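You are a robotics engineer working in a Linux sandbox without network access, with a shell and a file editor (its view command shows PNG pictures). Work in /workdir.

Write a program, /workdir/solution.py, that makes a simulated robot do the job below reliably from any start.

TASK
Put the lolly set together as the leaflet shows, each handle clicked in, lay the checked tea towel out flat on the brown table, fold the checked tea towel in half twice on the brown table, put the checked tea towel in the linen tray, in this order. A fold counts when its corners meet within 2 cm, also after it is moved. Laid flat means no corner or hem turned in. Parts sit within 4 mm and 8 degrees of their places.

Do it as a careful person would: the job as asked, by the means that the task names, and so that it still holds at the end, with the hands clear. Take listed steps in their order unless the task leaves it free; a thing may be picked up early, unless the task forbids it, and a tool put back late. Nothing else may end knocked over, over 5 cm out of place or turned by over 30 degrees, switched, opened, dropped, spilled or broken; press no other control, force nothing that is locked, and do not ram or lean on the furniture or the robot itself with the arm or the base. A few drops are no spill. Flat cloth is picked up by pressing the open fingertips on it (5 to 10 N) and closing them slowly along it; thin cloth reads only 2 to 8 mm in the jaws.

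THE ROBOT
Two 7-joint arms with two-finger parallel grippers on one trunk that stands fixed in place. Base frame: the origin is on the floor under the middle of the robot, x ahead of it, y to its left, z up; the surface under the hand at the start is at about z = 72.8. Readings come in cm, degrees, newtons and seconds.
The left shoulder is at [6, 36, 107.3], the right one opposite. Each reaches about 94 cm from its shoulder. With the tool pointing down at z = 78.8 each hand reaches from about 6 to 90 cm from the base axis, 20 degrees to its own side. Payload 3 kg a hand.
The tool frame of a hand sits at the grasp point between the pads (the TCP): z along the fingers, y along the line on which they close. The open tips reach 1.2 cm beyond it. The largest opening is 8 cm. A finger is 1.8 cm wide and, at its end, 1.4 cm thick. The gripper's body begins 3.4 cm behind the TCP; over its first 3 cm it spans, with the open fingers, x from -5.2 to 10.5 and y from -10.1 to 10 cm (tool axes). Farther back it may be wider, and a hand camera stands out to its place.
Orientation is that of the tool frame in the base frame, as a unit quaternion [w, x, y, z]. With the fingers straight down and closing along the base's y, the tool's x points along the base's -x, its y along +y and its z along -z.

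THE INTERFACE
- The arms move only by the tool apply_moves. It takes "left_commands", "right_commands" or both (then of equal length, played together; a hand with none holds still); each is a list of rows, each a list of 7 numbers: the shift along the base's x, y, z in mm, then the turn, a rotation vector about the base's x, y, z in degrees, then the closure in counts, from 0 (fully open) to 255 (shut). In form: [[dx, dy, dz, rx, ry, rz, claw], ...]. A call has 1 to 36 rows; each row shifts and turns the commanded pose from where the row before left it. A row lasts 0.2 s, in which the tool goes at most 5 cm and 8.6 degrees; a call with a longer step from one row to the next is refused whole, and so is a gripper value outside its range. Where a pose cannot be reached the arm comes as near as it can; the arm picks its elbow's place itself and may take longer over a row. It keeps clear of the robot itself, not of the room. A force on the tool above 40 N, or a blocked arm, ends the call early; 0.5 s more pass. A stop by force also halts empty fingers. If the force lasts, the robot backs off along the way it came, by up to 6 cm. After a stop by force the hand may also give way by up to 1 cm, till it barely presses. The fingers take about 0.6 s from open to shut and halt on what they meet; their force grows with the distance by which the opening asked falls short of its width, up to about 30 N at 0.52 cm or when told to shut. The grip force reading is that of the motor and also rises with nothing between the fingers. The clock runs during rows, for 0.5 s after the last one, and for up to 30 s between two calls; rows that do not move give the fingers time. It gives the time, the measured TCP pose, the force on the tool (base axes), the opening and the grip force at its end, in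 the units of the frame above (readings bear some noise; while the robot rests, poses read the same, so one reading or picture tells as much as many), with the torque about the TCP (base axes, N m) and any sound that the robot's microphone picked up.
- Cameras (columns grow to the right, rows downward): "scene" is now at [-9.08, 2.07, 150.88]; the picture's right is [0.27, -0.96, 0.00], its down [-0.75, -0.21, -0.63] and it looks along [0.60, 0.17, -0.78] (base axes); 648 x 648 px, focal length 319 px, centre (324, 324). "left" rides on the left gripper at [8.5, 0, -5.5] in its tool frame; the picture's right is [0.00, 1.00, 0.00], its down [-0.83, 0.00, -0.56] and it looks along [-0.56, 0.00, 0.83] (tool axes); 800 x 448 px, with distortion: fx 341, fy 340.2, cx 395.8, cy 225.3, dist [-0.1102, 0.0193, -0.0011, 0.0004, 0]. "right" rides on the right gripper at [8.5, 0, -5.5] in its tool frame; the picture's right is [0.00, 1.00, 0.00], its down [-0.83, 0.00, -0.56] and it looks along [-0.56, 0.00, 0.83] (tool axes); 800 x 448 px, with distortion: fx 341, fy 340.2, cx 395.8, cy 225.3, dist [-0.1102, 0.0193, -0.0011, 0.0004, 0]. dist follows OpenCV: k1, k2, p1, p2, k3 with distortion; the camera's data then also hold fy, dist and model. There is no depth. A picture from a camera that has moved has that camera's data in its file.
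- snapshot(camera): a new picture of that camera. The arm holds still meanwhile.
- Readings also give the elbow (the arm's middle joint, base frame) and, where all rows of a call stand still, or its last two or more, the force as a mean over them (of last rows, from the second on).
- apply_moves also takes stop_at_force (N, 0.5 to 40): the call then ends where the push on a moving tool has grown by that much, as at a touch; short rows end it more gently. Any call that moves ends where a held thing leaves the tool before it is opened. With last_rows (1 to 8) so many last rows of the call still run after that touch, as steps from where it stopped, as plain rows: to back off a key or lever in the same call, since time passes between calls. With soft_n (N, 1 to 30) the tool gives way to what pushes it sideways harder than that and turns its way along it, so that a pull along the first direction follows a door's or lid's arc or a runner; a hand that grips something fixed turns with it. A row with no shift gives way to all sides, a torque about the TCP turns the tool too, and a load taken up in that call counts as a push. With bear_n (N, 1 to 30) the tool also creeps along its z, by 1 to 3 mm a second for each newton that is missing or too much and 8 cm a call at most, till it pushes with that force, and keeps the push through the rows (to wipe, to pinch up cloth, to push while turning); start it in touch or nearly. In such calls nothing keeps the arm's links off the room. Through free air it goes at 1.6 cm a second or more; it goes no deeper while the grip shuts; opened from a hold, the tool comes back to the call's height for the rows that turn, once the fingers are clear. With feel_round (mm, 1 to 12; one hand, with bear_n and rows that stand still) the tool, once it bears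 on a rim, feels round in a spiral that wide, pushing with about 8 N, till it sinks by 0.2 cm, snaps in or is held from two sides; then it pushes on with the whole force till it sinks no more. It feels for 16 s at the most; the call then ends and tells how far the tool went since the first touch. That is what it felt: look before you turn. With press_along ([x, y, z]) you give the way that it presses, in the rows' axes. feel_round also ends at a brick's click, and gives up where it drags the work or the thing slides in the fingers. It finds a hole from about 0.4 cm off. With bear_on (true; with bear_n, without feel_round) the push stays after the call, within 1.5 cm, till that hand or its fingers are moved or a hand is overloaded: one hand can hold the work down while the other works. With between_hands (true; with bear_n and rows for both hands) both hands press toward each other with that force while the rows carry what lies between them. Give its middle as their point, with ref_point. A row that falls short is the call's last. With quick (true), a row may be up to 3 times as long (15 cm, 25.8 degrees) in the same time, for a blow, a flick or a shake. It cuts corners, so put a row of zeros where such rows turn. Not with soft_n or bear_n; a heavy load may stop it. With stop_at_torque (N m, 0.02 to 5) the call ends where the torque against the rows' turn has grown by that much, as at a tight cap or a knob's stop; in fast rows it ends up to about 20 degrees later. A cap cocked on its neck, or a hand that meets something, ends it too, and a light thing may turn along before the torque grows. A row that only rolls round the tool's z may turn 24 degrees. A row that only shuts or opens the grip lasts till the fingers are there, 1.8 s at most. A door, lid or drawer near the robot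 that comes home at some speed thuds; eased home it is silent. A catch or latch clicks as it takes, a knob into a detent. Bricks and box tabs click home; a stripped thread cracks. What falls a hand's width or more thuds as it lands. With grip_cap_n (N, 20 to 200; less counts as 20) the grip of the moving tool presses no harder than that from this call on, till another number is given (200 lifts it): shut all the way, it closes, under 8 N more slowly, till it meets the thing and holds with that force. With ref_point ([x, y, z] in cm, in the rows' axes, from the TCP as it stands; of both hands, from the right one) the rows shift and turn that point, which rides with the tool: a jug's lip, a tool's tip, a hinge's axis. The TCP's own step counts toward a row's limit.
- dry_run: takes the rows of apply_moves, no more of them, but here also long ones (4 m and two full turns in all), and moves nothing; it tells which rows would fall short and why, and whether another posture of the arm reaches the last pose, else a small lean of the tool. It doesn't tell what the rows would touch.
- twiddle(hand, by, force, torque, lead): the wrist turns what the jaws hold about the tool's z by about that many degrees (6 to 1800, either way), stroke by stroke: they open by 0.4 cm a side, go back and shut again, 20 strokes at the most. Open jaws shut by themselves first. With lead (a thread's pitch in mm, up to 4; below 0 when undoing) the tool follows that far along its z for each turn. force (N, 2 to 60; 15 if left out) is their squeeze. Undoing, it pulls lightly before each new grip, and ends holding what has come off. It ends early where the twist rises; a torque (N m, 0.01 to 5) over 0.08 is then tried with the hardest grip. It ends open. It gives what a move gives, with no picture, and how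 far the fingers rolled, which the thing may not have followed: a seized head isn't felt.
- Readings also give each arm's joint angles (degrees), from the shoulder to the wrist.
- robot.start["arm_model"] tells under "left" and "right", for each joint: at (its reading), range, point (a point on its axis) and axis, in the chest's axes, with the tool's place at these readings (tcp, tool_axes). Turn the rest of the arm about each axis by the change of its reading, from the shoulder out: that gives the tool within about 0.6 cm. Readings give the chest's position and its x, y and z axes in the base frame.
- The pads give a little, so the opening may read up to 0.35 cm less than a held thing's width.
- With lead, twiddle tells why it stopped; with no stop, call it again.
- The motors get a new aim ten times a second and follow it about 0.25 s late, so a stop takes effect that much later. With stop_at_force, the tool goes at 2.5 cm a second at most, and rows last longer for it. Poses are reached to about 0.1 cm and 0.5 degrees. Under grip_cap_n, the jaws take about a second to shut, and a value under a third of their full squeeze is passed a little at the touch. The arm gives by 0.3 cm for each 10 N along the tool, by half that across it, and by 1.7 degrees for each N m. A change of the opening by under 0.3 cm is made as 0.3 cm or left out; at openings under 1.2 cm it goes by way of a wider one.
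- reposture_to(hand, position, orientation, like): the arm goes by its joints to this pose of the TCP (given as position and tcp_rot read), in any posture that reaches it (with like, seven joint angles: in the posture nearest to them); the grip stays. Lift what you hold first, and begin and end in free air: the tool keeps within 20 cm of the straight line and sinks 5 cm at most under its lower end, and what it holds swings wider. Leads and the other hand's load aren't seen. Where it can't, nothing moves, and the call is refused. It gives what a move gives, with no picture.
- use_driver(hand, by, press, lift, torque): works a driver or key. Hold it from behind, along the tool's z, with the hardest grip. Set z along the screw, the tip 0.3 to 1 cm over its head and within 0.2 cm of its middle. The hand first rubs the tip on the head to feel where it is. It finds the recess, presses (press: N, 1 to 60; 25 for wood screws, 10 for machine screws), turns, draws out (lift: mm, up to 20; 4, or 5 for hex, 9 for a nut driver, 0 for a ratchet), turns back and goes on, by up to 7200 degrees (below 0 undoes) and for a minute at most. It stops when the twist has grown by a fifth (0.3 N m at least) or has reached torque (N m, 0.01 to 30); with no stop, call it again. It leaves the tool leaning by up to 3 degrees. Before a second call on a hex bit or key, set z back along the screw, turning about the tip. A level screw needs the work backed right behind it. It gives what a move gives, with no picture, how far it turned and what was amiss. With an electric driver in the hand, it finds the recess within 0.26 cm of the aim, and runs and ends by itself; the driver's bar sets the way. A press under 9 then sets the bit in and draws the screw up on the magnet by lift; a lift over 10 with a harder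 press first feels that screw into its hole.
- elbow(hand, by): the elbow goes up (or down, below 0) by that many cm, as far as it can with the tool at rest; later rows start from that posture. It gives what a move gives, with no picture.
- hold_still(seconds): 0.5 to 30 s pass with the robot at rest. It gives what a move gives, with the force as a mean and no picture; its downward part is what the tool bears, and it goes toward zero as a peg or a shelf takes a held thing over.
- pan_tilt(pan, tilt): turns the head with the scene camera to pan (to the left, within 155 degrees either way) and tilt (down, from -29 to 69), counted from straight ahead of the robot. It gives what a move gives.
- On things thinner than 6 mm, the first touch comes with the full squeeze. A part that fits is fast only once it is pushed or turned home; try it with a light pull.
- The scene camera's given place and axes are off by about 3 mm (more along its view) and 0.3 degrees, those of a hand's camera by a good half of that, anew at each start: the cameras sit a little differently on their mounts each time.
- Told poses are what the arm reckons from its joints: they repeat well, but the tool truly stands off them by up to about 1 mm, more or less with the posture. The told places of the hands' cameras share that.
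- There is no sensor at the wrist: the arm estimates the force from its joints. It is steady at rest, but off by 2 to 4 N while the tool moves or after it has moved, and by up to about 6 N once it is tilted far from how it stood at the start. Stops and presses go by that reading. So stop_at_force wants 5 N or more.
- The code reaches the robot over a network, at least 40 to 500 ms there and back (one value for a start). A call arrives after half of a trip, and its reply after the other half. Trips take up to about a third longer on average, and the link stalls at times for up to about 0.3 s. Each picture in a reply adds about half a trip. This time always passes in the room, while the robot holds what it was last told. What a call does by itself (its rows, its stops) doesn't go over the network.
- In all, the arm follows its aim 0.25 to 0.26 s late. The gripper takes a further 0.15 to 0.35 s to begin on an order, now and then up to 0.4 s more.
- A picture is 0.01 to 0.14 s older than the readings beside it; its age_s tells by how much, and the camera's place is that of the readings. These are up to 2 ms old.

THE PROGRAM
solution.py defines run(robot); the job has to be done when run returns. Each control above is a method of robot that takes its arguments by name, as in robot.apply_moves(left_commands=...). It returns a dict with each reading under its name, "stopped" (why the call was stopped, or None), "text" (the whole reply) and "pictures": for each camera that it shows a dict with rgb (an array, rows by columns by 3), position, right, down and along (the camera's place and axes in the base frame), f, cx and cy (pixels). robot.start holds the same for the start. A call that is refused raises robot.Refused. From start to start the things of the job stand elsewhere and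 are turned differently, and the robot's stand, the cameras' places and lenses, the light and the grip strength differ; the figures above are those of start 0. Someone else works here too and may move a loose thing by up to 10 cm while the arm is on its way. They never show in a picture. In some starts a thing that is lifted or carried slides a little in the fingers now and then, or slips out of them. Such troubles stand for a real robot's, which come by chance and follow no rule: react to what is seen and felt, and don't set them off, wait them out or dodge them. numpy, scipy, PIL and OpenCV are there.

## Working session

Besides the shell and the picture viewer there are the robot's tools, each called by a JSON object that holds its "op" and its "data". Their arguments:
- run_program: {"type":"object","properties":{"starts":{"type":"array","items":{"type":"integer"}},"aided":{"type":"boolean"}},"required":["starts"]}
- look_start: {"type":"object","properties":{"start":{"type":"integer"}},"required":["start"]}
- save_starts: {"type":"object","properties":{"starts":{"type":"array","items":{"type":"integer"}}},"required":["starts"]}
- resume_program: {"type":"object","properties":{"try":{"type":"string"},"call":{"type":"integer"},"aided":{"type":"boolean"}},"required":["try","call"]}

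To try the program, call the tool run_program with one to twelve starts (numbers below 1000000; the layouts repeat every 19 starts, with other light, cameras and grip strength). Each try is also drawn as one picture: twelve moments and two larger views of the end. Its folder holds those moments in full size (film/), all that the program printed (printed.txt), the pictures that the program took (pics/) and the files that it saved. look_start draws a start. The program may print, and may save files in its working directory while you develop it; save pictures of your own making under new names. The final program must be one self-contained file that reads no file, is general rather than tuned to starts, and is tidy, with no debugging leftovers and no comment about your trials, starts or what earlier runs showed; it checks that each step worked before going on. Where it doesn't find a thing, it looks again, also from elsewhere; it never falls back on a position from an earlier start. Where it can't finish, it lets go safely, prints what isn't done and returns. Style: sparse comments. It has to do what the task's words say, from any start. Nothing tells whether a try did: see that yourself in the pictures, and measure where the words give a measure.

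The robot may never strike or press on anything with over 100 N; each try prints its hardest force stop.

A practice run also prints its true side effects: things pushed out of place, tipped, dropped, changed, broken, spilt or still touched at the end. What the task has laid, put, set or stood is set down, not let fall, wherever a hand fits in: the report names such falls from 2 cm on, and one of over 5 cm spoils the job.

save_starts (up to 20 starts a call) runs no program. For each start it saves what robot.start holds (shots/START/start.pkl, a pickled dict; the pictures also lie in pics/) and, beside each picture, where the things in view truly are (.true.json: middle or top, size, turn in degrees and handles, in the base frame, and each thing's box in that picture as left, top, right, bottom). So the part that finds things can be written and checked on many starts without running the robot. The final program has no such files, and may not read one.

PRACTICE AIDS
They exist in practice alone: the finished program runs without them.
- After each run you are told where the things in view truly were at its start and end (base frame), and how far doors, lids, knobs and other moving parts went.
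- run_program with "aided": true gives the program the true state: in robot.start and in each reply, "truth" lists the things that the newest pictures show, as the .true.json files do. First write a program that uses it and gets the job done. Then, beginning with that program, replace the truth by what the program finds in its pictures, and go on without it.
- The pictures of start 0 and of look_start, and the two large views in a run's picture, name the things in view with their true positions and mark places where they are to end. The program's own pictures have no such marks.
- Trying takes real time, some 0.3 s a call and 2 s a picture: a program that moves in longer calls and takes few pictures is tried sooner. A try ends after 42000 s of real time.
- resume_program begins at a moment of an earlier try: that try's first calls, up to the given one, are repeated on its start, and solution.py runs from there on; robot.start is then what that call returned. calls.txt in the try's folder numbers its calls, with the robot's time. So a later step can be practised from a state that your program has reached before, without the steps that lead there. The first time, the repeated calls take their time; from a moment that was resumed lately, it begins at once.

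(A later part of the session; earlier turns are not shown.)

View /workdir/dev/a.png

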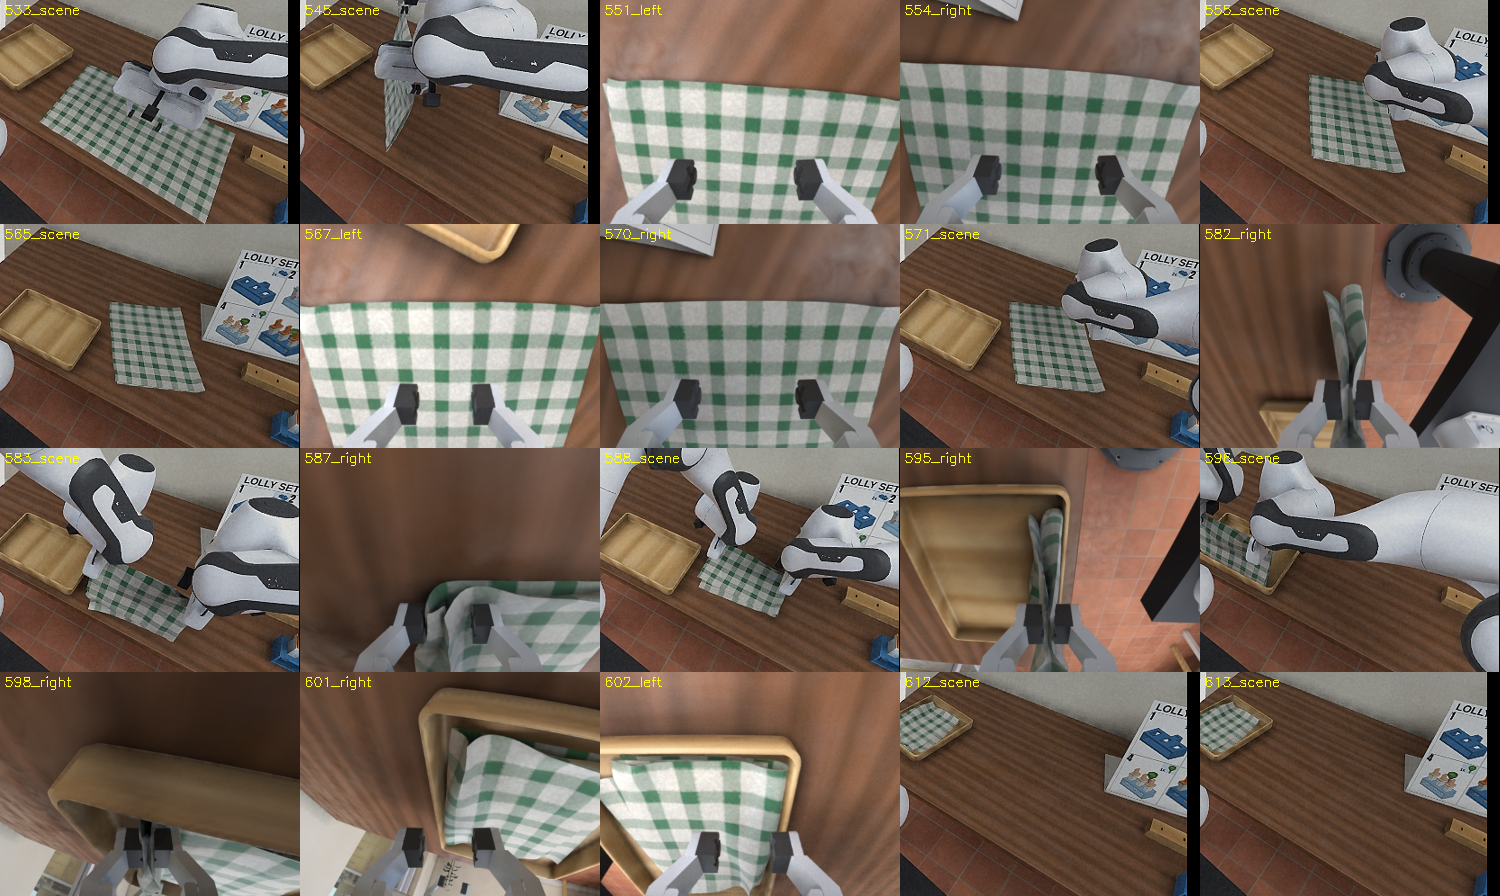

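```bash
cd /workdir; wc -l src/*.py; cat src/00_core.py src/01_dev.py src/05_rig.py
```

```text
   274 src/00_core.py
    44 src/01_dev.py
   137 src/05_rig.py
   169 src/10_vision.py
    79 src/12_models.py
    90 src/14_fit.py
   208 src/16_world.py
   282 src/18_room.py
    85 src/20_grasps.py
   438 src/22_lolly.py
    99 src/30_cloth.py
   346 src/32_towel.py
   181 src/34_fold.py
    45 src/36_stow.py
    41 src/90_run.py
     7 src/95_dev.py
  2525 total
"""Assembles the lolly set, then spreads the tea towel, folds it twice and lays it in the tray.

Lengths are in cm and angles in degrees; poses are 4x4 matrices in the base frame.
"""
import contextlib
import functools
import itertools

import cv2
import numpy as np
from scipy import ndimage, optimize
from scipy.spatial import ConvexHull, cKDTree
from scipy.spatial.transform import Rotation

HANDS = ("left", "right")
OTHER = {"left": "right", "right": "left"}
SIDE = {"left": 1.0, "right": -1.0}
X, Y, Z = np.eye(3)
OPEN = 8.0
TIP = 1.2
ARM_RADIUS = 7.0


class Failure(Exception):
    """A step did not work."""


# ---------------------------------------------------------------- geometry

def unit(v):
    v = np.asarray(v, float)
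    return v / np.maximum(np.linalg.norm(v, axis=-1, keepdims=True), 1e-12)


def norm(v):
    return np.linalg.norm(v, axis=-1)


def heading(degrees):
    return np.array([np.cos(np.radians(degrees)), np.sin(np.radians(degrees)), 0.0])


def bearing(v):
    return float(np.degrees(np.arctan2(v[1], v[0])))


def wrap(degrees, period=360.0):
    return (degrees + period / 2) % period - period / 2


def angle_between(a, b):
    return float(np.degrees(np.arccos(np.clip(unit(a) @ unit(b), -1, 1))))


def at_height(p, z):
    return np.array([p[0], p[1], z], float)


def rot(axis, degrees):
    return cv2.Rodrigues(unit(axis) * np.radians(degrees))[0]


def rotvec(R):
    return Rotation.from_matrix(R).as_rotvec(degrees=True)


def frame(p=(0, 0, 0), R=None):
    T = np.eye(4)
    T[:3, 3] = p
    if R is not None:
        T[:3, :3] = R
    return T


def inverse(T):
    return frame(-T[:3, :3].T @ T[:3, 3], T[:3, :3].T)


def apply(T, points):
    return np.asarray(points, float) @ T[:3, :3].T + T[:3, 3]


def shifted(T, by):
    return frame(T[:3, 3] + by, T[:3, :3])


def backed(T, by):
    return shifted(T, -by * T[:3, 2])


def twist(v):
    """Small motion from three shifts and a rotation vector."""
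    return frame(v[:3], cv2.Rodrigues(np.radians(np.asarray(v[3:6], float)))[0])


def aim(p, along, x_side):
    """Frame at p whose z points along `along`, with its x toward `x_side`."""
    z = unit(along)
    y = unit(np.cross(z, x_side))
    return frame(p, np.column_stack([np.cross(y, z), y, z]))


def down(p, yaw=0.0, lean=0.0):
    """Tool pointing down with its camera at the back of `yaw`; `lean` swings the tips forward."""
    ahead = heading(yaw)
    c, s = np.cos(np.radians(lean)), np.sin(np.radians(lean))
    return aim(p, s * ahead - c * Z, -c * ahead - s * Z)


def gap(A, B):
    return float(norm(A[:3, 3] - B[:3, 3])), float(norm(rotvec(A[:3, :3] @ B[:3, :3].T)))


def blend(A, B, share):
    turn = rotvec(B[:3, :3] @ A[:3, :3].T) * share
    return frame(A[:3, 3] + share * (B[:3, 3] - A[:3, 3]), cv2.Rodrigues(np.radians(turn))[0] @ A[:3, :3])


# ---------------------------------------------------------------- pictures

class Picture:
    def __init__(self, data, camera):
        self.rgb = np.ascontiguousarray(data["rgb"])
        self.camera, self.tool, self.opening = camera, None, OPEN
        self.told = aim(data["position"], data["along"], data["right"])
        self.pose = self.told
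        self.focal = np.array([data["f"], data.get("fy", data["f"])], float)
        self.centre = np.array([data["cx"], data["cy"]], float) - 0.5
        self.dist = np.array(data.get("dist", np.zeros(5)), float)
        self.height, self.width = self.rgb.shape[:2]
        self.cache = {}

    @property
    def eye(self):
        return self.pose[:3, 3]

    def _distort(self, n):
        k1, k2, p1, p2, _ = self.dist
        x, y = n[..., 0], n[..., 1]
        r2 = np.minimum(x * x + y * y, 4.0)
        gain = 1 + k1 * r2 + k2 * r2 * r2
        return np.stack([x * gain + 2 * p1 * x * y + p2 * (r2 + 2 * x * x),
                         y * gain + p1 * (r2 + 2 * y * y) + 2 * p2 * x * y], -1)

    def depth(self, points):
        return (np.asarray(points, float) - self.eye) @ self.pose[:3, 2]

    def project(self, points):
        local = (np.asarray(points, float) - self.eye) @ self.pose[:3, :3]
        flat = np.clip(local[..., :2] / np.maximum(local[..., 2:], 1e-3), -12, 12)
        return self._distort(flat) * self.focal + self.centre

    def rays(self, pixels):
        seen = (np.asarray(pixels, float) - self.centre) / self.focal
        n = seen.copy()
        for _ in range(12 if self.dist.any() else 0):
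            n += seen - self._distort(n)
        return unit(np.concatenate([n, np.ones_like(n[..., :1])], -1) @ self.pose[:3, :3].T)

    def on_plane(self, pixels, point, normal=Z):
        rays = self.rays(pixels)
        return self.eye + rays * (((point - self.eye) @ normal) / (rays @ normal))[..., None]

    def on_level(self, pixels, z):
        return self.on_plane(pixels, z * Z)

    def inside(self, pixels, margin=0):
        u, v = pixels[..., 0], pixels[..., 1]
        return (u >= margin) & (v >= margin) & (u <= self.width - 1 - margin) & (v <= self.height - 1 - margin)


def sample(image, pixels, mode=cv2.INTER_LINEAR):
    pixels = np.asarray(pixels, np.float32)
    grid = pixels if pixels.ndim == 3 else pixels.reshape(1, -1, 2)
    return cv2.remap(image, grid, None, mode).reshape(pixels.shape[:-1] + image.shape[2:])


def triangulate(eyes, rays):
    """The point nearest to all rays, and its greatest distance from one."""
    across = [np.eye(3) - np.outer(r, r) for r in rays]
    point = np.linalg.lstsq(sum(across), sum(a @ e for a, e in zip(across, eyes)), rcond=None)[0]
    return point, max(norm(a @ (point - e)) for a, e in zip(across, eyes))


# ---------------------------------------------------------------- arms

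class Arm:
    """Kinematics of one arm, for choosing poses and postures that it reaches with ease."""

    def __init__(self, start, hand):
        model = start["arm_model"][hand]
        chest = frame(start["chest position"], np.array(start["chest axes"]).T)
        self.zero = np.array(model["at"], float)
        self.low, self.high = np.array(model["range"], float).T
        self.points = apply(chest, model["point"])
        self.axes = unit(np.array(model["axis"]) @ chest[:3, :3].T)
        self.tool = read_pose(start, hand)
        self.shoulder = self.points[0]
        self.rest = self.zero * [0, 0, 0, 1, 0, 1, 0]
        self.skews = np.array([np.cross(np.eye(3), a) for a in self.axes])

    def forward(self, joints):
        turns = np.radians(np.atleast_2d(joints) - self.zero)
        R, p = np.tile(np.eye(3), (len(turns), 1, 1)), np.zeros((len(turns), 3))
        points, axes = [], []
        for turn, point, axis, K in zip(turns.T[..., None, None], self.points, self.axes, self.skews):
            points.append(R @ point + p)
            axes.append(R @ axis)
            R = R @ (np.eye(3) + np.sin(turn) * K + (1 - np.cos(turn)) * (K @ K))
            p = points[-1] - R @ point
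        return R @ self.tool[:3, 3] + p, R @ self.tool[:3, :3], np.stack(points, 1), np.stack(axes, 1)

    def tool_at(self, joints):
        p, R, _, _ = self.forward(joints)
        return frame(p[0], R[0])

    def balls(self, joints):
        """Centres of balls of ARM_RADIUS that cover the arm down to the wrist."""
        _, tool, points, axes = self.forward(joints)
        shoulder, elbow, wrist, flange = (points[:, k] for k in (1, 3, 5, 6))
        lines = ((shoulder, elbow, 4), (elbow, wrist, 6), (wrist - 3 * axes[:, 5], wrist + 3 * axes[:, 5], 2),
                 (flange - 12 * tool[..., 2], flange - 8 * tool[..., 2], 2))
        return np.concatenate([np.linspace(a, b, n, axis=1) for a, b, n in lines], 1)

    def span(self, points):
        return norm((points - self.shoulder)[..., :2])

    def roll_room(self, joints):
        return min(joints[6] - self.low[6], self.high[6] - joints[6])

    def path(self, first, last, start, goal, shares):
        """Poses from `start` to `goal` while the joints turn evenly from `first` to `last`."""
        poses = [frame(p, R) for p, R in zip(*self.forward(first + shares[:, None] * (last - first))[:2])]
        errors = inverse(poses[0]) @ start, inverse(poses[-1]) @ goal
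        return [pose @ blend(*errors, share) for pose, share in zip(poses, shares)]

    def solve(self, poses, seed=None, rounds=40):
        """Joint angles for each pose and their distance from the limits (below 0: out of reach)."""
        poses = np.asarray(poses).reshape(-1, 4, 4)
        if seed is None:
            q = np.tile(self.rest, (len(poses), 1))
            out = poses[:, :3, 3] - self.shoulder
            q[:, 0] = np.degrees(np.arctan2(out[:, 1], out[:, 0])) * np.sign(self.axes[0, 2])
            _, R, _, axes = self.forward(q)
            quat = Rotation.from_matrix(poses[:, :3, :3] @ R.transpose(0, 2, 1)).as_quat()
            roll = 2 * np.degrees(np.arctan2((quat[:, :3] * axes[:, 6]).sum(1), quat[:, 3]))
            middle = (self.low[6] + self.high[6]) / 2
            q[:, 6] = middle + wrap(roll - middle)
        else:
            q = np.broadcast_to(seed, (len(poses), 7)).astype(float)
        for k in range(rounds + 1):
            p, R, points, axes = self.forward(q)
            turn = Rotation.from_matrix(poses[:, :3, :3] @ R.transpose(0, 2, 1)).as_rotvec()
            error = np.hstack([(poses[:, :3, 3] - p) / 40, turn])
            if k == rounds:
                break
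            J = np.concatenate([np.cross(axes, p[:, None] - points) / 40, axes], 2).transpose(0, 2, 1)
            ease = (self.rest - q) * [0, 0, 0.3, 0, 0.03, 0, 0]
            ease += 0.5 * (np.maximum(self.low + 25 - q, 0) - np.maximum(q - self.high + 25, 0))
            ease = np.radians(ease)[..., None] * (k < rounds - 6)
            step = ease + J.transpose(0, 2, 1) @ np.linalg.solve(
                J @ J.transpose(0, 2, 1) + 0.002 * np.eye(6), error[..., None] - J @ ease)
            step = np.degrees(step[..., 0])
            q = np.clip(q + step / np.maximum(np.abs(step).max(1, keepdims=True) / 20, 1), self.low, self.high)
        slack = np.minimum(q - self.low, self.high - q)
        slack[:, 3] = np.minimum(slack[:, 3], q[:, 3] - 30)
        return q, np.where(norm(error) < 0.004, slack.min(1), -1.0 - 100 * norm(error))


def read_pose(reply, hand):
    w, x, y, z = reply[hand + "_tcp_rot"]
    return frame(reply[hand + "_position"], Rotation.from_quat([x, y, z, w]).as_matrix())


import time, pickle  #D
np.set_printoptions(precision=2, suppress=True, linewidth=220)  #D
T0, CALLS, LOGFILE = time.time(), [0, 0.0], [None]  #D
def log(*a):  #D
    print(f"[{CALLS[0]} {CALLS[1]:.0f}s {time.time() - T0:.0f}r]", *(np.round(x, 2) if isinstance(x, float) or isinstance(x, tuple) and all(isinstance(y, float) for y in x) else x for x in a), file=LOGFILE[0], flush=True)  #D
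PICS, LIMIT = [0], [6000]  #D
def note(kind, **k):  #D
    pickle.dump(dict(k, kind=kind, pic=PICS[0], call=CALLS[0]), open("notes.pkl", "ab"))  #D
def extra(rig):  #D
    return " | ".join(l for l in rig.state["text"].split("\n") if not l.startswith(("left_", "right_", "chest", "head", "clock")) and "joints allow" not in l)  #D
class Spy:  #D
    def __init__(self, robot):  #D
        self.robot, self.start, self.Refused, self.truth = robot, robot.start, robot.Refused, []  #D
        LOGFILE[0] = open("log.txt", "w")  #D
    def __getattr__(self, name):  #D
        def call(**k):  #D
            CALLS[0] += 1  #D
            if time.time() - T0 > LIMIT[0]: raise TimeoutError  #D
            r = getattr(self.robot, name)(**k)  #D
            CALLS[1] = r.get("clock", CALLS[1]) or CALLS[1]  #D
            if name == "snapshot":  #D
                PICS[0] += 1  #D
                self.truth = r.get("truth") or []  #D
            return r  #D
        return call  #D
def dump(room, name, **more):  #D
    t = lambda x: None if x is None else (x.shape.name, x.pose)  #D
    pickle.dump(dict({k: t(getattr(room, k)) for k in ("table", "tray", "leaflet", "stand", "block")}, loose=[t(x) for x in room.loose], seated={k: t(x) for k, x in room.seated.items()}, heap=room.heap, errors=room.rig.mount_errors, mounts=room.rig.mounts, start={k: v for k, v in room.rig.robot.start.items() if k not in ('pictures', 'text', 'truth')}, **more), open(name, "wb"))  #D
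def tell(rig, text, camera=None):  #D
    camera and rig.look(camera)  #D
    t = [t for t in rig.robot.truth if t["name"] == "checked tea towel"]  #D
    log(text, *(("| true", " ".join("%.1f,%.1f,%.1f" % tuple(c) for c in t[0]["own_corners"]), t[0]["lies_open"]) if t else ()))  #D
    return np.array(t[0]["own_corners"]) if t else None  #D
def true(S, tag, cam="scene"):  #D
    cam and S.rig.look(cam); t = [t for t in S.rig.robot.truth if t["name"] == "checked tea towel"]  #D
    c = np.array(t[0]["own_corners"]) if t else np.zeros((0, 3))  #D
    log(tag, " ".join("%.1f,%.1f,%.1f" % tuple(p) for p in apply(inverse(S.site), c)), t and t[0]["lies_open"], "tcp", *(np.round(apply(inverse(S.site), backed(S.rig.pose(h), -TIP)[:3, 3]), 1) for h in HANDS if h in S.held))  #D
    return np.array([at_height(p, S.room.z) for p in c])  #D
def errs(S, tag, cam="scene"):  #D
    cam and S.rig.look(cam); t = [t for t in S.rig.robot.truth if t["name"] == "checked tea towel"]  #D
    if not t: return log(tag, "unseen", [S.rig.opening(h) for h in HANDS])  #D
    c = apply(inverse(S.site), np.array(t[0]["own_corners"]))  #D
    near = ["%d%d:%.1f(%.1f,%.1f,%.1f)" % (i, j, norm(c[i] - c[j]), *(c[j] - c[i])) for i, j in itertools.combinations(range(4), 2) if norm(c[i] - c[j]) < 9]  #D
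    log(tag, " ".join("%.1f,%.1f,%.1f" % tuple(p) for p in c), *(near if len(near) < 3 else ["max %.1f" % norm(c[:, None] - c).max()]), [S.rig.opening(h) for h in HANDS])  #D
class Rig:
    """The robot, driven by absolute poses."""

    def __init__(self, robot):
        self.robot = robot
        self.state = robot.start
        self.arms = {h: Arm(robot.start, h) for h in HANDS}
        self.asked = {h: OPEN for h in HANDS}
        self.mounts = {h: inverse(self.pose(h)) @ self.shoot(h).told for h in HANDS}
        self.mount_errors = {h: np.eye(4) for h in HANDS}

    def pose(self, hand):
        return read_pose(self.state, hand)

    def place(self, hand):
        return np.array(self.state[hand + "_position"], float)

    def opening(self, hand):
        return float(self.state[hand + "_gripper_width"])

    def force(self, hand):
        return np.array(self.state[hand + "_wrist_force"], float)

    def heard(self, *sounds):
        return any(line.startswith("heard") and sound in line for line in self.state["text"].splitlines() for sound in sounds)

    def joints(self, hand):
        return np.array(self.state[hand + "_joint angles"], float)

    def shoot(self, camera):
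        return Picture(self.robot.snapshot(camera=camera)["pictures"][camera], camera)

    def look(self, camera):
        picture = self.shoot(camera)
        if camera in HANDS:
            picture.tool, picture.opening = picture.told @ inverse(self.mounts[camera]), self.opening(camera)
            picture.pose = picture.told @ self.mount_errors[camera]
        return picture

    def row(self, hand, shift=(0, 0, 0), turn=(0, 0, 0)):
        claw = float(np.clip(255 * (1 - self.asked[hand] / OPEN), 0, 255))
        return [*(10.0 * float(s) for s in shift), *map(float, turn), claw]

    def send(self, rows, **options):
        self.state = self.robot.apply_moves(**{h + "_commands": r for h, r in rows.items()}, **options)
        return self.state["stopped"]

    def play(self, tracks, **options):
        """Runs through one pose a row for each hand; returns why it stopped early, or None."""
        count = len(next(iter(tracks.values())))
        for first in range(0, count, 36):
            rows = {}
            for hand, track in tracks.items():
                now, rows[hand] = self.pose(hand), []
                for goal in track[first:first + 36]:
                    shift, turn = goal[:3, 3] - now[:3, 3], rotvec(goal[:3, :3] @ now[:3, :3].T)
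                    share = 1 / max(1, norm(shift) / 4.95, norm(turn) / 8.55)
                    rows[hand].append(self.row(hand, shift * share, turn * share))
                    now = blend(now, goal, share)
            stopped = self.send(rows, **options)
            if stopped:
                return stopped
        return None

    def move_both(self, goals, speed=4.0, turn=8.0, settle=1, smooth=1, **options):
        """Straight moves through each hand's list of poses, in step with each other, averaged over `smooth` rows."""
        ways = {h: [self.pose(h)] + (g if isinstance(g, list) else [g]) for h, g in goals.items()}
        tracks = {h: [] for h in ways}
        for leg in range(len(next(iter(ways.values()))) - 1):
            spans = np.array([gap(way[leg], way[leg + 1]) for way in ways.values()])
            count = max(1, int(np.ceil((spans / [speed, turn]).max())))
            for hand, way in ways.items():
                tracks[hand] += [blend(way[leg], way[leg + 1], (k + 1) / count) for k in range(count)]
        for hand, way in ways.items():
            track = np.array(way[:1] * (smooth - 1) + tracks[hand] + way[-1:] * (settle + smooth - 1))
            tracks[hand] = [frame(track[k - smooth:k, :3, 3].mean(0), track[k - 1, :3, :3]) for k in range(smooth, len(track) + 1)]
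        return self.play(tracks, **options)

    def move(self, hand, goal, **options):
        return self.move_both({hand: goal}, **options)

    def probe(self, hand, goal, speed, force):
        """Moves toward the goal until something stops the hand twice at one place; tells whether it did."""
        for _ in range(6):
            before = self.place(hand)
            if not self.move(hand, goal, speed=speed, stop_at_force=force):
                return False
            if norm(self.place(hand) - before) < 0.15:
                break
            speed = min(speed, 0.16)
        return True

    def swing(self, ways, speed):
        """Follows each hand's poses, slowly where it sinks near the table, and ends in the posture of its last joints."""
        steps = np.array([[(*gap(a, b), (a[2, 3] - b[2, 3]) * (b[2, 3] < TABLE_HEIGHT + 16)) for a, b in zip(poses, poses[1:])]
                          for poses, _ in ways.values()])
        rows = np.concatenate([[0], np.cumsum((steps / [speed, 8.2, 1.5]).max((0, 2)) + 1e-6)])
        marks = np.interp(np.linspace(0, rows[-1], int(rows[-1]) + 2)[1:-1], rows, np.arange(len(rows)))
        stopped = self.play({h: [blend(*poses[int(m):int(m) + 2], m % 1) for m in marks] + [poses[-1]] * 2
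                             for h, (poses, _) in ways.items()})
        for hand, (poses, joints) in ways.items():
            drift = np.diff(self.arms[hand].balls([self.joints(hand), joints[-1]]), axis=0)[0]
            if not stopped and (norm(drift).max() > 9 or not self.is_at(hand, poses[-1])):
                if self.place(hand)[2] > TABLE_HEIGHT + 20:
                    self.reposture(hand, poses[-1], joints[-1])
                elif drift[3, 2] > 1:
                    self.state = self.robot.elbow(hand=hand, by=float(drift[3, 2]))
                    log("  elbow", hand, drift[3], np.diff(self.arms[hand].balls([self.joints(hand), joints[-1]]), axis=0)[0][3], gap(self.pose(hand), poses[-1]))  #D
        return stopped

    def is_at(self, hand, goal, within=0.5):
        shift, turn = gap(self.pose(hand), goal)
        return shift < within and turn < 6 * within

    def reposture(self, hand, goal, joints):
        x, y, z, w = Rotation.from_matrix(goal[:3, :3]).as_quat().tolist()
        try:
            self.state = self.robot.reposture_to(hand=hand, position=goal[:3, 3].tolist(),
                                                 orientation=[w, x, y, z], like=joints.tolist())
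        except self.robot.Refused:
            if not self.is_at(hand, goal):
                raise Failure(f"the {hand} arm finds no way to its goal") from None

    def grip(self, hands, width, wait=1, **options):
        hands = [hands] if isinstance(hands, str) else list(hands)
        for hand in hands:
            self.asked[hand] = width
        self.send({h: [self.row(h)] * (1 + wait) for h in hands}, **options)
        return self.opening(hands[0])

    def rest(self, seconds=0.5):
        self.state = self.robot.hold_still(seconds=seconds)

    def turn_head(self, pan, tilt):
        self.state = self.robot.pan_tilt(pan=float(pan), tilt=float(tilt))
```

```bash
cd /workdir; cat src/32_towel.py
```

```text
# ---------------------------------------------------------------- handling the towel

class Stance:
    """How a hand stands on the towel to pinch up a ridge."""

    def __init__(self, cost, tool, joints, turn):
        self.cost, self.tool, self.joints, self.turn = cost, tool, joints, turn


class Towel:
    """Moves of the hands on the towel, about a clear site on the table.

    A grip is a spot, the way that the pinched ridge runs from it and the opening of the jaws.
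    """

    ROLL_ROOM = 80

    def __init__(self, room):
        self.room, self.rig = room, room.rig
        self.site = room.towel_site()[0]
        self.edge = -(inverse(room.table.pose) @ self.site)[0, 3]
        self.centre = float(np.clip(-self.site[1, 3], -8, 8))
        self.held = {}

    def at(self, ahead, left, height=0.0):
        return apply(self.site, [ahead, left, height])

    def way(self, ahead, left):
        return self.site[:3, :3] @ unit([ahead, left, 0])

    def tips(self, hand):
        return backed(self.rig.pose(hand), -TIP)[:3, 3]

    def overview(self):
        self.room.park()
        for turn in (0, 25, -25):
            self.rig.turn_head(bearing(self.at(9, 0)) + turn, 50)
            picture = self.rig.look("scene")
            self.room.heap = find_heap(picture, self.room.table)
            with contextlib.suppress(Failure):
                return Outline(self.room, picture)
        raise Failure("the towel is not on the table")

    def close_view(self, hand, target, inward, distance, height=0.2):
        stances = self.stances(hand, target + 2 * inward, inward, 6.0)
        yaw = bearing(inward) + (stances[0].turn if stances else 0)
        pictures = self.room.look_at(hand, target + 0.2 * distance * heading(yaw), distance, [yaw], lean=-18)
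        if not pictures:
            raise Failure(f"the {hand} camera cannot be brought over the towel")
        return Outline(self.room, pictures[0], height)

    def stances(self, hand, spot, ridge, width):
        room, arm, options = self.room, self.rig.arms[hand], list(itertools.product((0, 180), (0, 12, -12, 24, -24, 35, -35)))
        tools = [backed(down(spot, bearing(ridge) + turn, lean), TIP) for turn, lean in options]
        tools = [shifted(tool, (room.z - fingers(tool, width)[0].lowest) * Z) for tool in tools]
        joints, slack = arm.solve(tools)
        slack = np.minimum(slack, arm.solve([shifted(tool, 6 * Z) for tool in tools], joints)[1])
        points, found = room.obstacles(), []
        for (turn, lean), tool, q, spare in zip(options, tools, joints, slack):
            if spare > 4:
                parts = hand_parts(tool, width)
                free = min(clearance(parts, points), room.arm_room(hand, q, points), parts[-1].lowest - room.z - 1)
                cost = abs(lean) / 40 + turn / 900 + max(20 - spare, 0) / 20 + max(self.ROLL_ROOM - arm.roll_room(q), 0) / 50
                found.append(Stance(cost + tightness(free, 1.0), tool, q, turn))
        return sorted((s for s in found if s.cost < np.inf), key=lambda s: s.cost)

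    def together(self, choices):
        """The cost of the stances, one for each hand, that go together best, and those stances."""
        best = np.inf, None
        for stances in itertools.product(*choices.values()):
            cost, plan = sum(s.cost for s in stances), dict(zip(choices, stances))
            if cost < best[0]:
                cost += tightness(self.room.room_between({h: plan[h].joints if h in plan else self.rig.joints(h) for h in HANDS}), 4.0)
                best = min(best, (cost, plan), key=lambda b: b[0])
        return best

    def pinch_plan(self, grips):
        return self.together({hand: self.stances(hand, *grip) for hand, grip in grips.items()})

    def pinch(self, grips):
        room, rig, (_, plan) = self.room, self.rig, self.pinch_plan(grips)
        if plan is None:
            raise Failure("the hands cannot get at the towel")
        rig.asked.update({hand: grip[2] for hand, grip in grips.items()})
        room.travel({h: shifted(s.tool, 5 * Z) for h, s in plan.items()}, {h: s.joints for h, s in plan.items()})
        rig.move_both({h: shifted(s.tool, 1.3 * Z) for h, s in plan.items()}, speed=0.5, settle=0, stop_at_force=7)
        for hand, stance in plan.items():
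            rig.probe(hand, shifted(stance.tool, -0.6 * Z), 0.16, 6)
        touched = np.array([rig.place(h)[2] - s.tool[2, 3] for h, s in plan.items()])  #D
        rows = {hand: [] for hand in plan}
        for share, hand in itertools.product([1, 1, *np.linspace(1, 0, int(2 * max(rig.asked[h] for h in plan)) + 2), 0, 0], plan):
            rig.asked[hand] = share * grips[hand][2]
            rows[hand].append(rig.row(hand))
        if rig.send(rows, bear_n=5, press_along=[0, 0, -1]):
            log("   SPIKE", rig.state["stopped"][:80])  #D
            rig.grip(plan, 0.0)
        rig.move_both({hand: shifted(rig.pose(hand), 0.8 * Z) for hand in plan})
        log("pinch", *plan, "w", np.array([g[2] for g in grips.values()]), "touch", touched, "lean", [(round(angle_between(s.tool[:3, 2], -Z)), s.turn) for s in plan.values()], [rig.opening(h) for h in plan])  #D
        self.held.update({hand: stance.turn for hand, stance in plan.items()})
        self.check_holds()

    def check_holds(self):
        lost = [hand for hand in self.held if self.rig.opening(hand) < 0.06]
        for hand in lost:
            del self.held[hand]
        if lost:
            raise Failure(f"the towel is not in the {lost[0]} hand")

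    def holds(self, hand, point, ridge, last):
        """Stances that bring the fingertips to a point, those first in which the tool leans and turns least."""
        room, arm, wished = self.room, self.rig.arms[hand], down(point, bearing(ridge) + last.turn)
        hinge = np.cross(point - arm.shoulder, Z)
        turns = np.array(list(itertools.product((0, 12, 25, 40, 55, 70, -15, -30, -45), (0, 25, -25, 55, -55, 95, -95, 140, -140))))
        tools = [backed(frame(point, rot(hinge, tilt) @ rot(Z, spin) @ wished[:3, :3]), TIP) for tilt, spin in turns]
        tools = [shifted(t, max(0.0, point[2] - min(f.lowest for f in fingers(t, 1.0))) * Z) for t in tools]
        joints, slack = arm.solve(tools, last.joints)
        costs = np.abs(turns) @ [1, 1.2] + 2 * np.maximum(16 - slack, 0) + np.maximum(np.abs(joints - last.joints).max(1) - 110, 0)
        points = room.obstacles()
        for k in np.argsort(costs):
            parts = hand_parts(tools[k], 1.0)
            if slack[k] > 3 and min(clearance(parts, points), room.arm_room(hand, joints[k], points), parts[-1].lowest - room.z) > 0.3:
                yield Stance(costs[k] / 40, tools[k], joints[k], last.turn)

    def track(self, ways, plan):
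        """Costs and stances along ways, whose stops are points for the fingertips with the way that the pinched ridge is to run."""
        for stops in zip(*ways.values()):
            cost, plan = self.together({h: itertools.islice(self.holds(h, *stop, plan[h]), 9) for h, stop in zip(ways, stops)})
            if plan is None:
                raise Failure("the arms cannot take the towel where it should go")
            yield cost, plan

    def carry(self, ways, speed=3.0, smooth=6, **options):
        track = list(self.track(ways, {h: Stance(0, self.rig.pose(h), self.rig.joints(h), self.held[h]) for h in ways}))
        goals = {hand: [plan[hand].tool for _, plan in track] for hand in ways}
        stopped = self.rig.move_both(goals, speed=speed, smooth=smooth, **options)
        self.check_holds()
        if not (stopped and options):
            self.room.check(stopped, {})
            self.room.go({hand: poses[-1] for hand, poses in goals.items() if not self.rig.is_at(hand, poses[-1])})

    def release(self, hands, width=6.0):
        hands = list(hands)
        self.rig.grip(hands, width, wait=3)
        for hand in hands:
            self.held.pop(hand, None)
        self.room.go({hand: shifted(backed(self.rig.pose(hand), 2), 4 * Z) for hand in hands}, speed=1.5)

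    def put_down(self):
        """Lowers onto the table whatever the hands still hold of the towel."""
        for ahead in (4, 0, 8):
            with contextlib.suppress(Failure):
                self.check_holds()
                if self.held:
                    lefts = {h: -8 + 9 * SIDE[h] * (len(self.held) - 1) for h in self.held}
                    self.room.park(set(HANDS) - set(self.held))
                    self.carry({h: [(self.at(ahead, left, height), self.way(0, -SIDE[h]))
                                    for height in (max(self.tips(h)[2] - self.room.z, 38), 4)] for h, left in lefts.items()}, speed=2.0)
                break
        self.release(self.held) if self.held else None

    def middle_grips(self, corners, width, depth):
        """Both ways to give the hands the middles of two opposite sides."""
        ends = (corners[::2] + corners[1::2]) / 2
        line = unit(ends[1] - ends[0])
        grips = [(ends[0] + depth * line, line, width), (ends[1] - depth * line, -line, width)]
        return [dict(zip(HANDS, order)) for order in (grips, grips[::-1])]

    def measure(self, corners, height=0.2):
        """Looks closely at the corners, two with each hand; returns where they are and how much each lacks of its tip."""
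        self.room.park()
        grips = min(self.middle_grips(corners, 6.0, 0.0), key=lambda g: self.pinch_plan(g)[0])
        inwards = unit(unit(np.roll(corners, 1, 0) - corners) + unit(np.roll(corners, -1, 0) - corners))
        found, lacks = corners.copy(), np.zeros(4)
        for hand, (middle, line, _) in grips.items():
            self.room.park([OTHER[hand]])
            outline = self.close_view(hand, middle, line, 0.55 * norm(corners[0] - corners[1]), height)
            for k in np.argsort(norm(corners - middle))[:2]:
                found[k] = outline.square(outline.corner_like(corners[k], inwards[k], 6.0).tip, inwards[k])
                lacks[k] = -outline.reach(found[k], inwards[k])
        true(self, f"measured {' '.join('%.1f,%.1f' % tuple(p[:2]) for p in apply(inverse(self.site), found))} sides {sides_of(found)} lacks {lacks} |")  #D
        return found, lacks


class Spreading(Towel):
    """Lets gravity find the corners, then lays the towel down by one long edge."""

    def spread(self):
        """Returns the corners of the towel once it lies flat."""
        relays = 0
        for _ in range(12):
            outline = self.overview()
            pose, length, width, dents = outline.sheet()
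            corners, share = apply(pose, np.sign(CORNERS) * [width / 2, length / 2, 0]), outline.area / (LONG * SHORT)
            true(self, f"SHEET {share:.2f} {length:.1f} {width:.1f} corners {dents[:, 0]} hems {dents[:, 4:-4].max(1)} at {apply(inverse(self.site), pose[:3, 3])[:2]} {gap(pose, self.site)[1]:.0f} |", None)  #D
            try:
                across = gap(pose, self.site)[1] < 35
                if across and share > 0.9 and dents[:, 0].max() < 2.8 and dents[:, 4:-4].max() < 1.8:
                    self.smooth(corners)
                    corners, lacks = self.measure(corners)
                    if lacks.max() < 0.8 and np.abs(sides_of(corners) - [LONG, SHORT] * 2).max() < 1.3:
                        return corners
                    dents[:, 0] = lacks
                if across and share > 0.65 and length > LONG - 8 and relays < 3:
                    relays += 1
                    for hand, corner in zip(HANDS, corners[::-1]):
                        self.take_corner(hand, corner, self.way(1, -SIDE[hand]), 9.0)
                else:
                    relays = 0
                    self.unfold(outline)
                self.lay_out()
            except Failure as trouble:
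                true(self, f"TROUBLE {trouble}")  #D
                self.put_down()
        raise Failure("the towel does not come to lie flat")

    def take_corner(self, hand, tip, inward, within):
        for depth in (1.6, 2.0, 2.6):
            outline = self.close_view(hand, tip, inward, 18 + within)
            corner = outline.corner_like(tip, inward, within)
            true(self, f"corner {hand} {apply(inverse(self.site), corner.tip)[:2]} {bearing(corner.inward):.0f} angle {corner.angle:.0f} off {norm(corner.tip - tip):.1f} |", None)  #D
            spot, width = outline.span(corner, depth)
            others = set(self.held)
            try:
                return self.pinch({hand: (spot, corner.inward, min(width + 1.2, OPEN))})
            except Failure:
                if set(self.held) != others:
                    raise
                tip, inward = corner.tip, corner.inward
                self.room.go({hand: self.room.raised(self.rig.pose(hand), 7)})
        raise Failure(f"the {hand} hand gets no hold of the towel")

    def unfold(self, outline):
        hand = self.take_any(outline)
        for _ in range(7):
            length = self.take_lowest(hand)
            hand = OTHER[hand]
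            if length > DIAGONAL - 8 and self.stretch() > DIAGONAL - 7:
                hand = self.show_flaps()
                self.release([hand])
                self.take_corner(hand, self.at(self.edge + 5, self.centre / 2 + 10.5 * SIDE[hand]), self.way(1, 0), 9.0)
                return
        raise Failure("the towel does not come open")

    def take_any(self, outline):
        plans = [(self.pinch_plan({hand: (c.tip + 2 * c.inward, c.inward, OPEN)})[0] + abs(c.angle - 80) / 60, hand, c)
                 for c in outline.corners(150) for hand in HANDS]
        for _, hand, corner in sorted(plans, key=lambda plan: plan[0])[:3]:
            with contextlib.suppress(Failure):
                self.room.park([OTHER[hand]])
                self.take_corner(hand, corner.tip, corner.inward, 7.0)
                return hand
        raise Failure("no corner of the towel can be taken")

    def take_lowest(self, hand):
        """Hangs the towel from one hand, trails its lowest corner on the table and takes that with the other.

        Returns how long the towel hung down.
        """
        other, side = OTHER[hand], SIDE[hand]
        inward = self.way(0, -side)
        if other in self.held:
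            self.carry({h: [(self.at(0, self.centre + 14 * SIDE[h], 20 if h == hand else 10), self.way(0, -SIDE[h]))] for h in HANDS})
            self.release([other])
        self.room.park([other])
        feet = [self.at(0, self.centre + side * left) for left in range(-14, 12, 2)]
        foot = next((f for f in feet if self.rig.arms[hand].span(f) < 80), feet[-1])
        self.carry({hand: [(at_height(self.rig.place(hand), self.room.z + 36), inward), (foot + (DIAGONAL + 3) * Z, inward)]})
        length = self.hanging_length(hand)
        true(self, f"hang {length:.1f} |", None)  #D
        self.carry({hand: [(foot - way * inward + max(length + height, 14) * Z, inward)
                           for way, height in ((0, 1), (28, -13), (42, -24))]}, speed=2.2)
        rim = Outline(self.room, self.rig.look("scene")).points
        self.take_corner(other, rim[np.argmax(rim @ inward)], -inward, 8.0)
        return length

    def hanging_length(self, hand):
        picture, top = self.rig.look("scene"), self.rig.place(hand)
        try:
            rim = Outline(self.room, picture).points
        except Failure:
            return DIAGONAL / 2
        heights = picture.on_plane(picture.project(rim), top, unit(at_height(top - picture.eye, 0)))[:, 2]
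        return float(np.clip(top[2] - TIP - heights.min(), DIAGONAL / 2, DIAGONAL - 1))

    def diagonal(self, *stops):
        return {h: [(self.at(ahead, self.centre / 2 + SIDE[h] * half, height), self.way(0, -SIDE[h])) for ahead, half, height in stops]
                for h in HANDS}

    def stretch(self):
        """Pulls the towel taut between the hands; returns their distance."""
        self.carry(self.diagonal((0, 19, 28), (13, 21, 37)))
        self.carry(self.diagonal((13, DIAGONAL / 2 - 2.5, 35)), stop_at_force=9)
        log("stretch", norm(self.tips("left") - self.tips("right")), self.rig.force("left"), self.rig.force("right"), bool(self.rig.state["stopped"]))  #D
        return norm(self.tips("left") - self.tips("right"))

    def show_flaps(self):
        """Draws the free corners of the diagonally held towel over the table's rim; returns the hand next to the upper one."""
        self.carry(self.diagonal((self.edge - 6, 27.5, 35)), speed=2.0)
        self.rig.rest(1.5)
        self.carry(self.diagonal((self.edge - 6, 27.5, 20)), speed=2.0, smooth=2)
        self.carry(self.diagonal((self.edge + 25, 27, 13), (self.edge + 31, 25.5, 7)), speed=2.0, smooth=3)
        outline = Outline(self.room, self.rig.look("scene"))
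        slant = wrap(outline.weave(self.at(self.edge + 21, self.centre / 2), 5) - bearing(self.way(1, 0)), 90)
        true(self, f"flaps {slant:.0f} |", None)  #D
        return "right" if slant < 0 else "left"

    def long_edge(self, *stops):
        return {h: [(self.at(ahead, SIDE[h] * (LONG / 2 - slack), height), self.way(1, -SIDE[h])) for ahead, slack, height in stops]
                for h in HANDS}

    def lay_out(self):
        """Hangs the towel from its long edge and draws it onto the site from behind."""
        self.carry(self.long_edge((-3, 6, 25), (18, 4, SHORT + 3)))
        slack, end = self.tauten(), max(self.edge + 3, -2 - SHORT / 2)
        self.carry(self.long_edge((22, slack, SHORT + 0.5)), smooth=2)
        self.rig.rest(1.0)
        true(self, "sheet |")  #D
        self.carry(self.long_edge((14, slack, SHORT - 5), (end + 5, slack, 5), (end, slack + 0.3, 0.6)), speed=3.0, smooth=3)
        true(self, "laid |", "right")  #D
        self.release(HANDS)

    def tauten(self):
        """Draws the held long edge straight without stretching it; returns how far each hand is to stay inside its end."""
        rig, across, pull = self.rig, self.way(0, 1), 0.0
        for _ in range(int((LONG - 2.4 - norm(self.tips("left") - self.tips("right"))) / 0.8)):
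            rig.move_both({h: shifted(rig.pose(h), 0.4 * SIDE[h] * across) for h in HANDS}, settle=2)
            pull = (rig.force("right") - rig.force("left")) @ across / 2
            if pull > 4.5:
                break
        log("   taut", norm(self.tips("left") - self.tips("right")), pull)  #D
        return (LONG - norm(self.tips("left") - self.tips("right"))) / 2 + max(pull - 1.5, 0) / 8

    def smooth(self, corners):
        """Presses the creases that pinches leave out of the corners."""
        room, rig = self.room, self.rig
        for hand, tip in zip(HANDS + HANDS[::-1], corners):
            inward = self.way(*-np.sign(apply(inverse(self.site), tip))[:2])
            _, plan = self.pinch_plan({hand: (tip + 2 * inward, inward, 4.0)})
            for depth, rig.asked[hand] in ((2.0, 3.6), (0.0, 1.3)) * bool(plan):
                tool = shifted(plan[hand].tool, depth * inward)
                room.travel({hand: shifted(tool, 4 * Z)}, {hand: plan[hand].joints})
                rig.move(hand, shifted(tool, 1.5 * Z), speed=0.5, settle=0)
                rig.probe(hand, shifted(tool, -0.4 * Z), 0.2, 7)
                rig.move(hand, shifted(tool, 4 * Z), speed=1.5)
```

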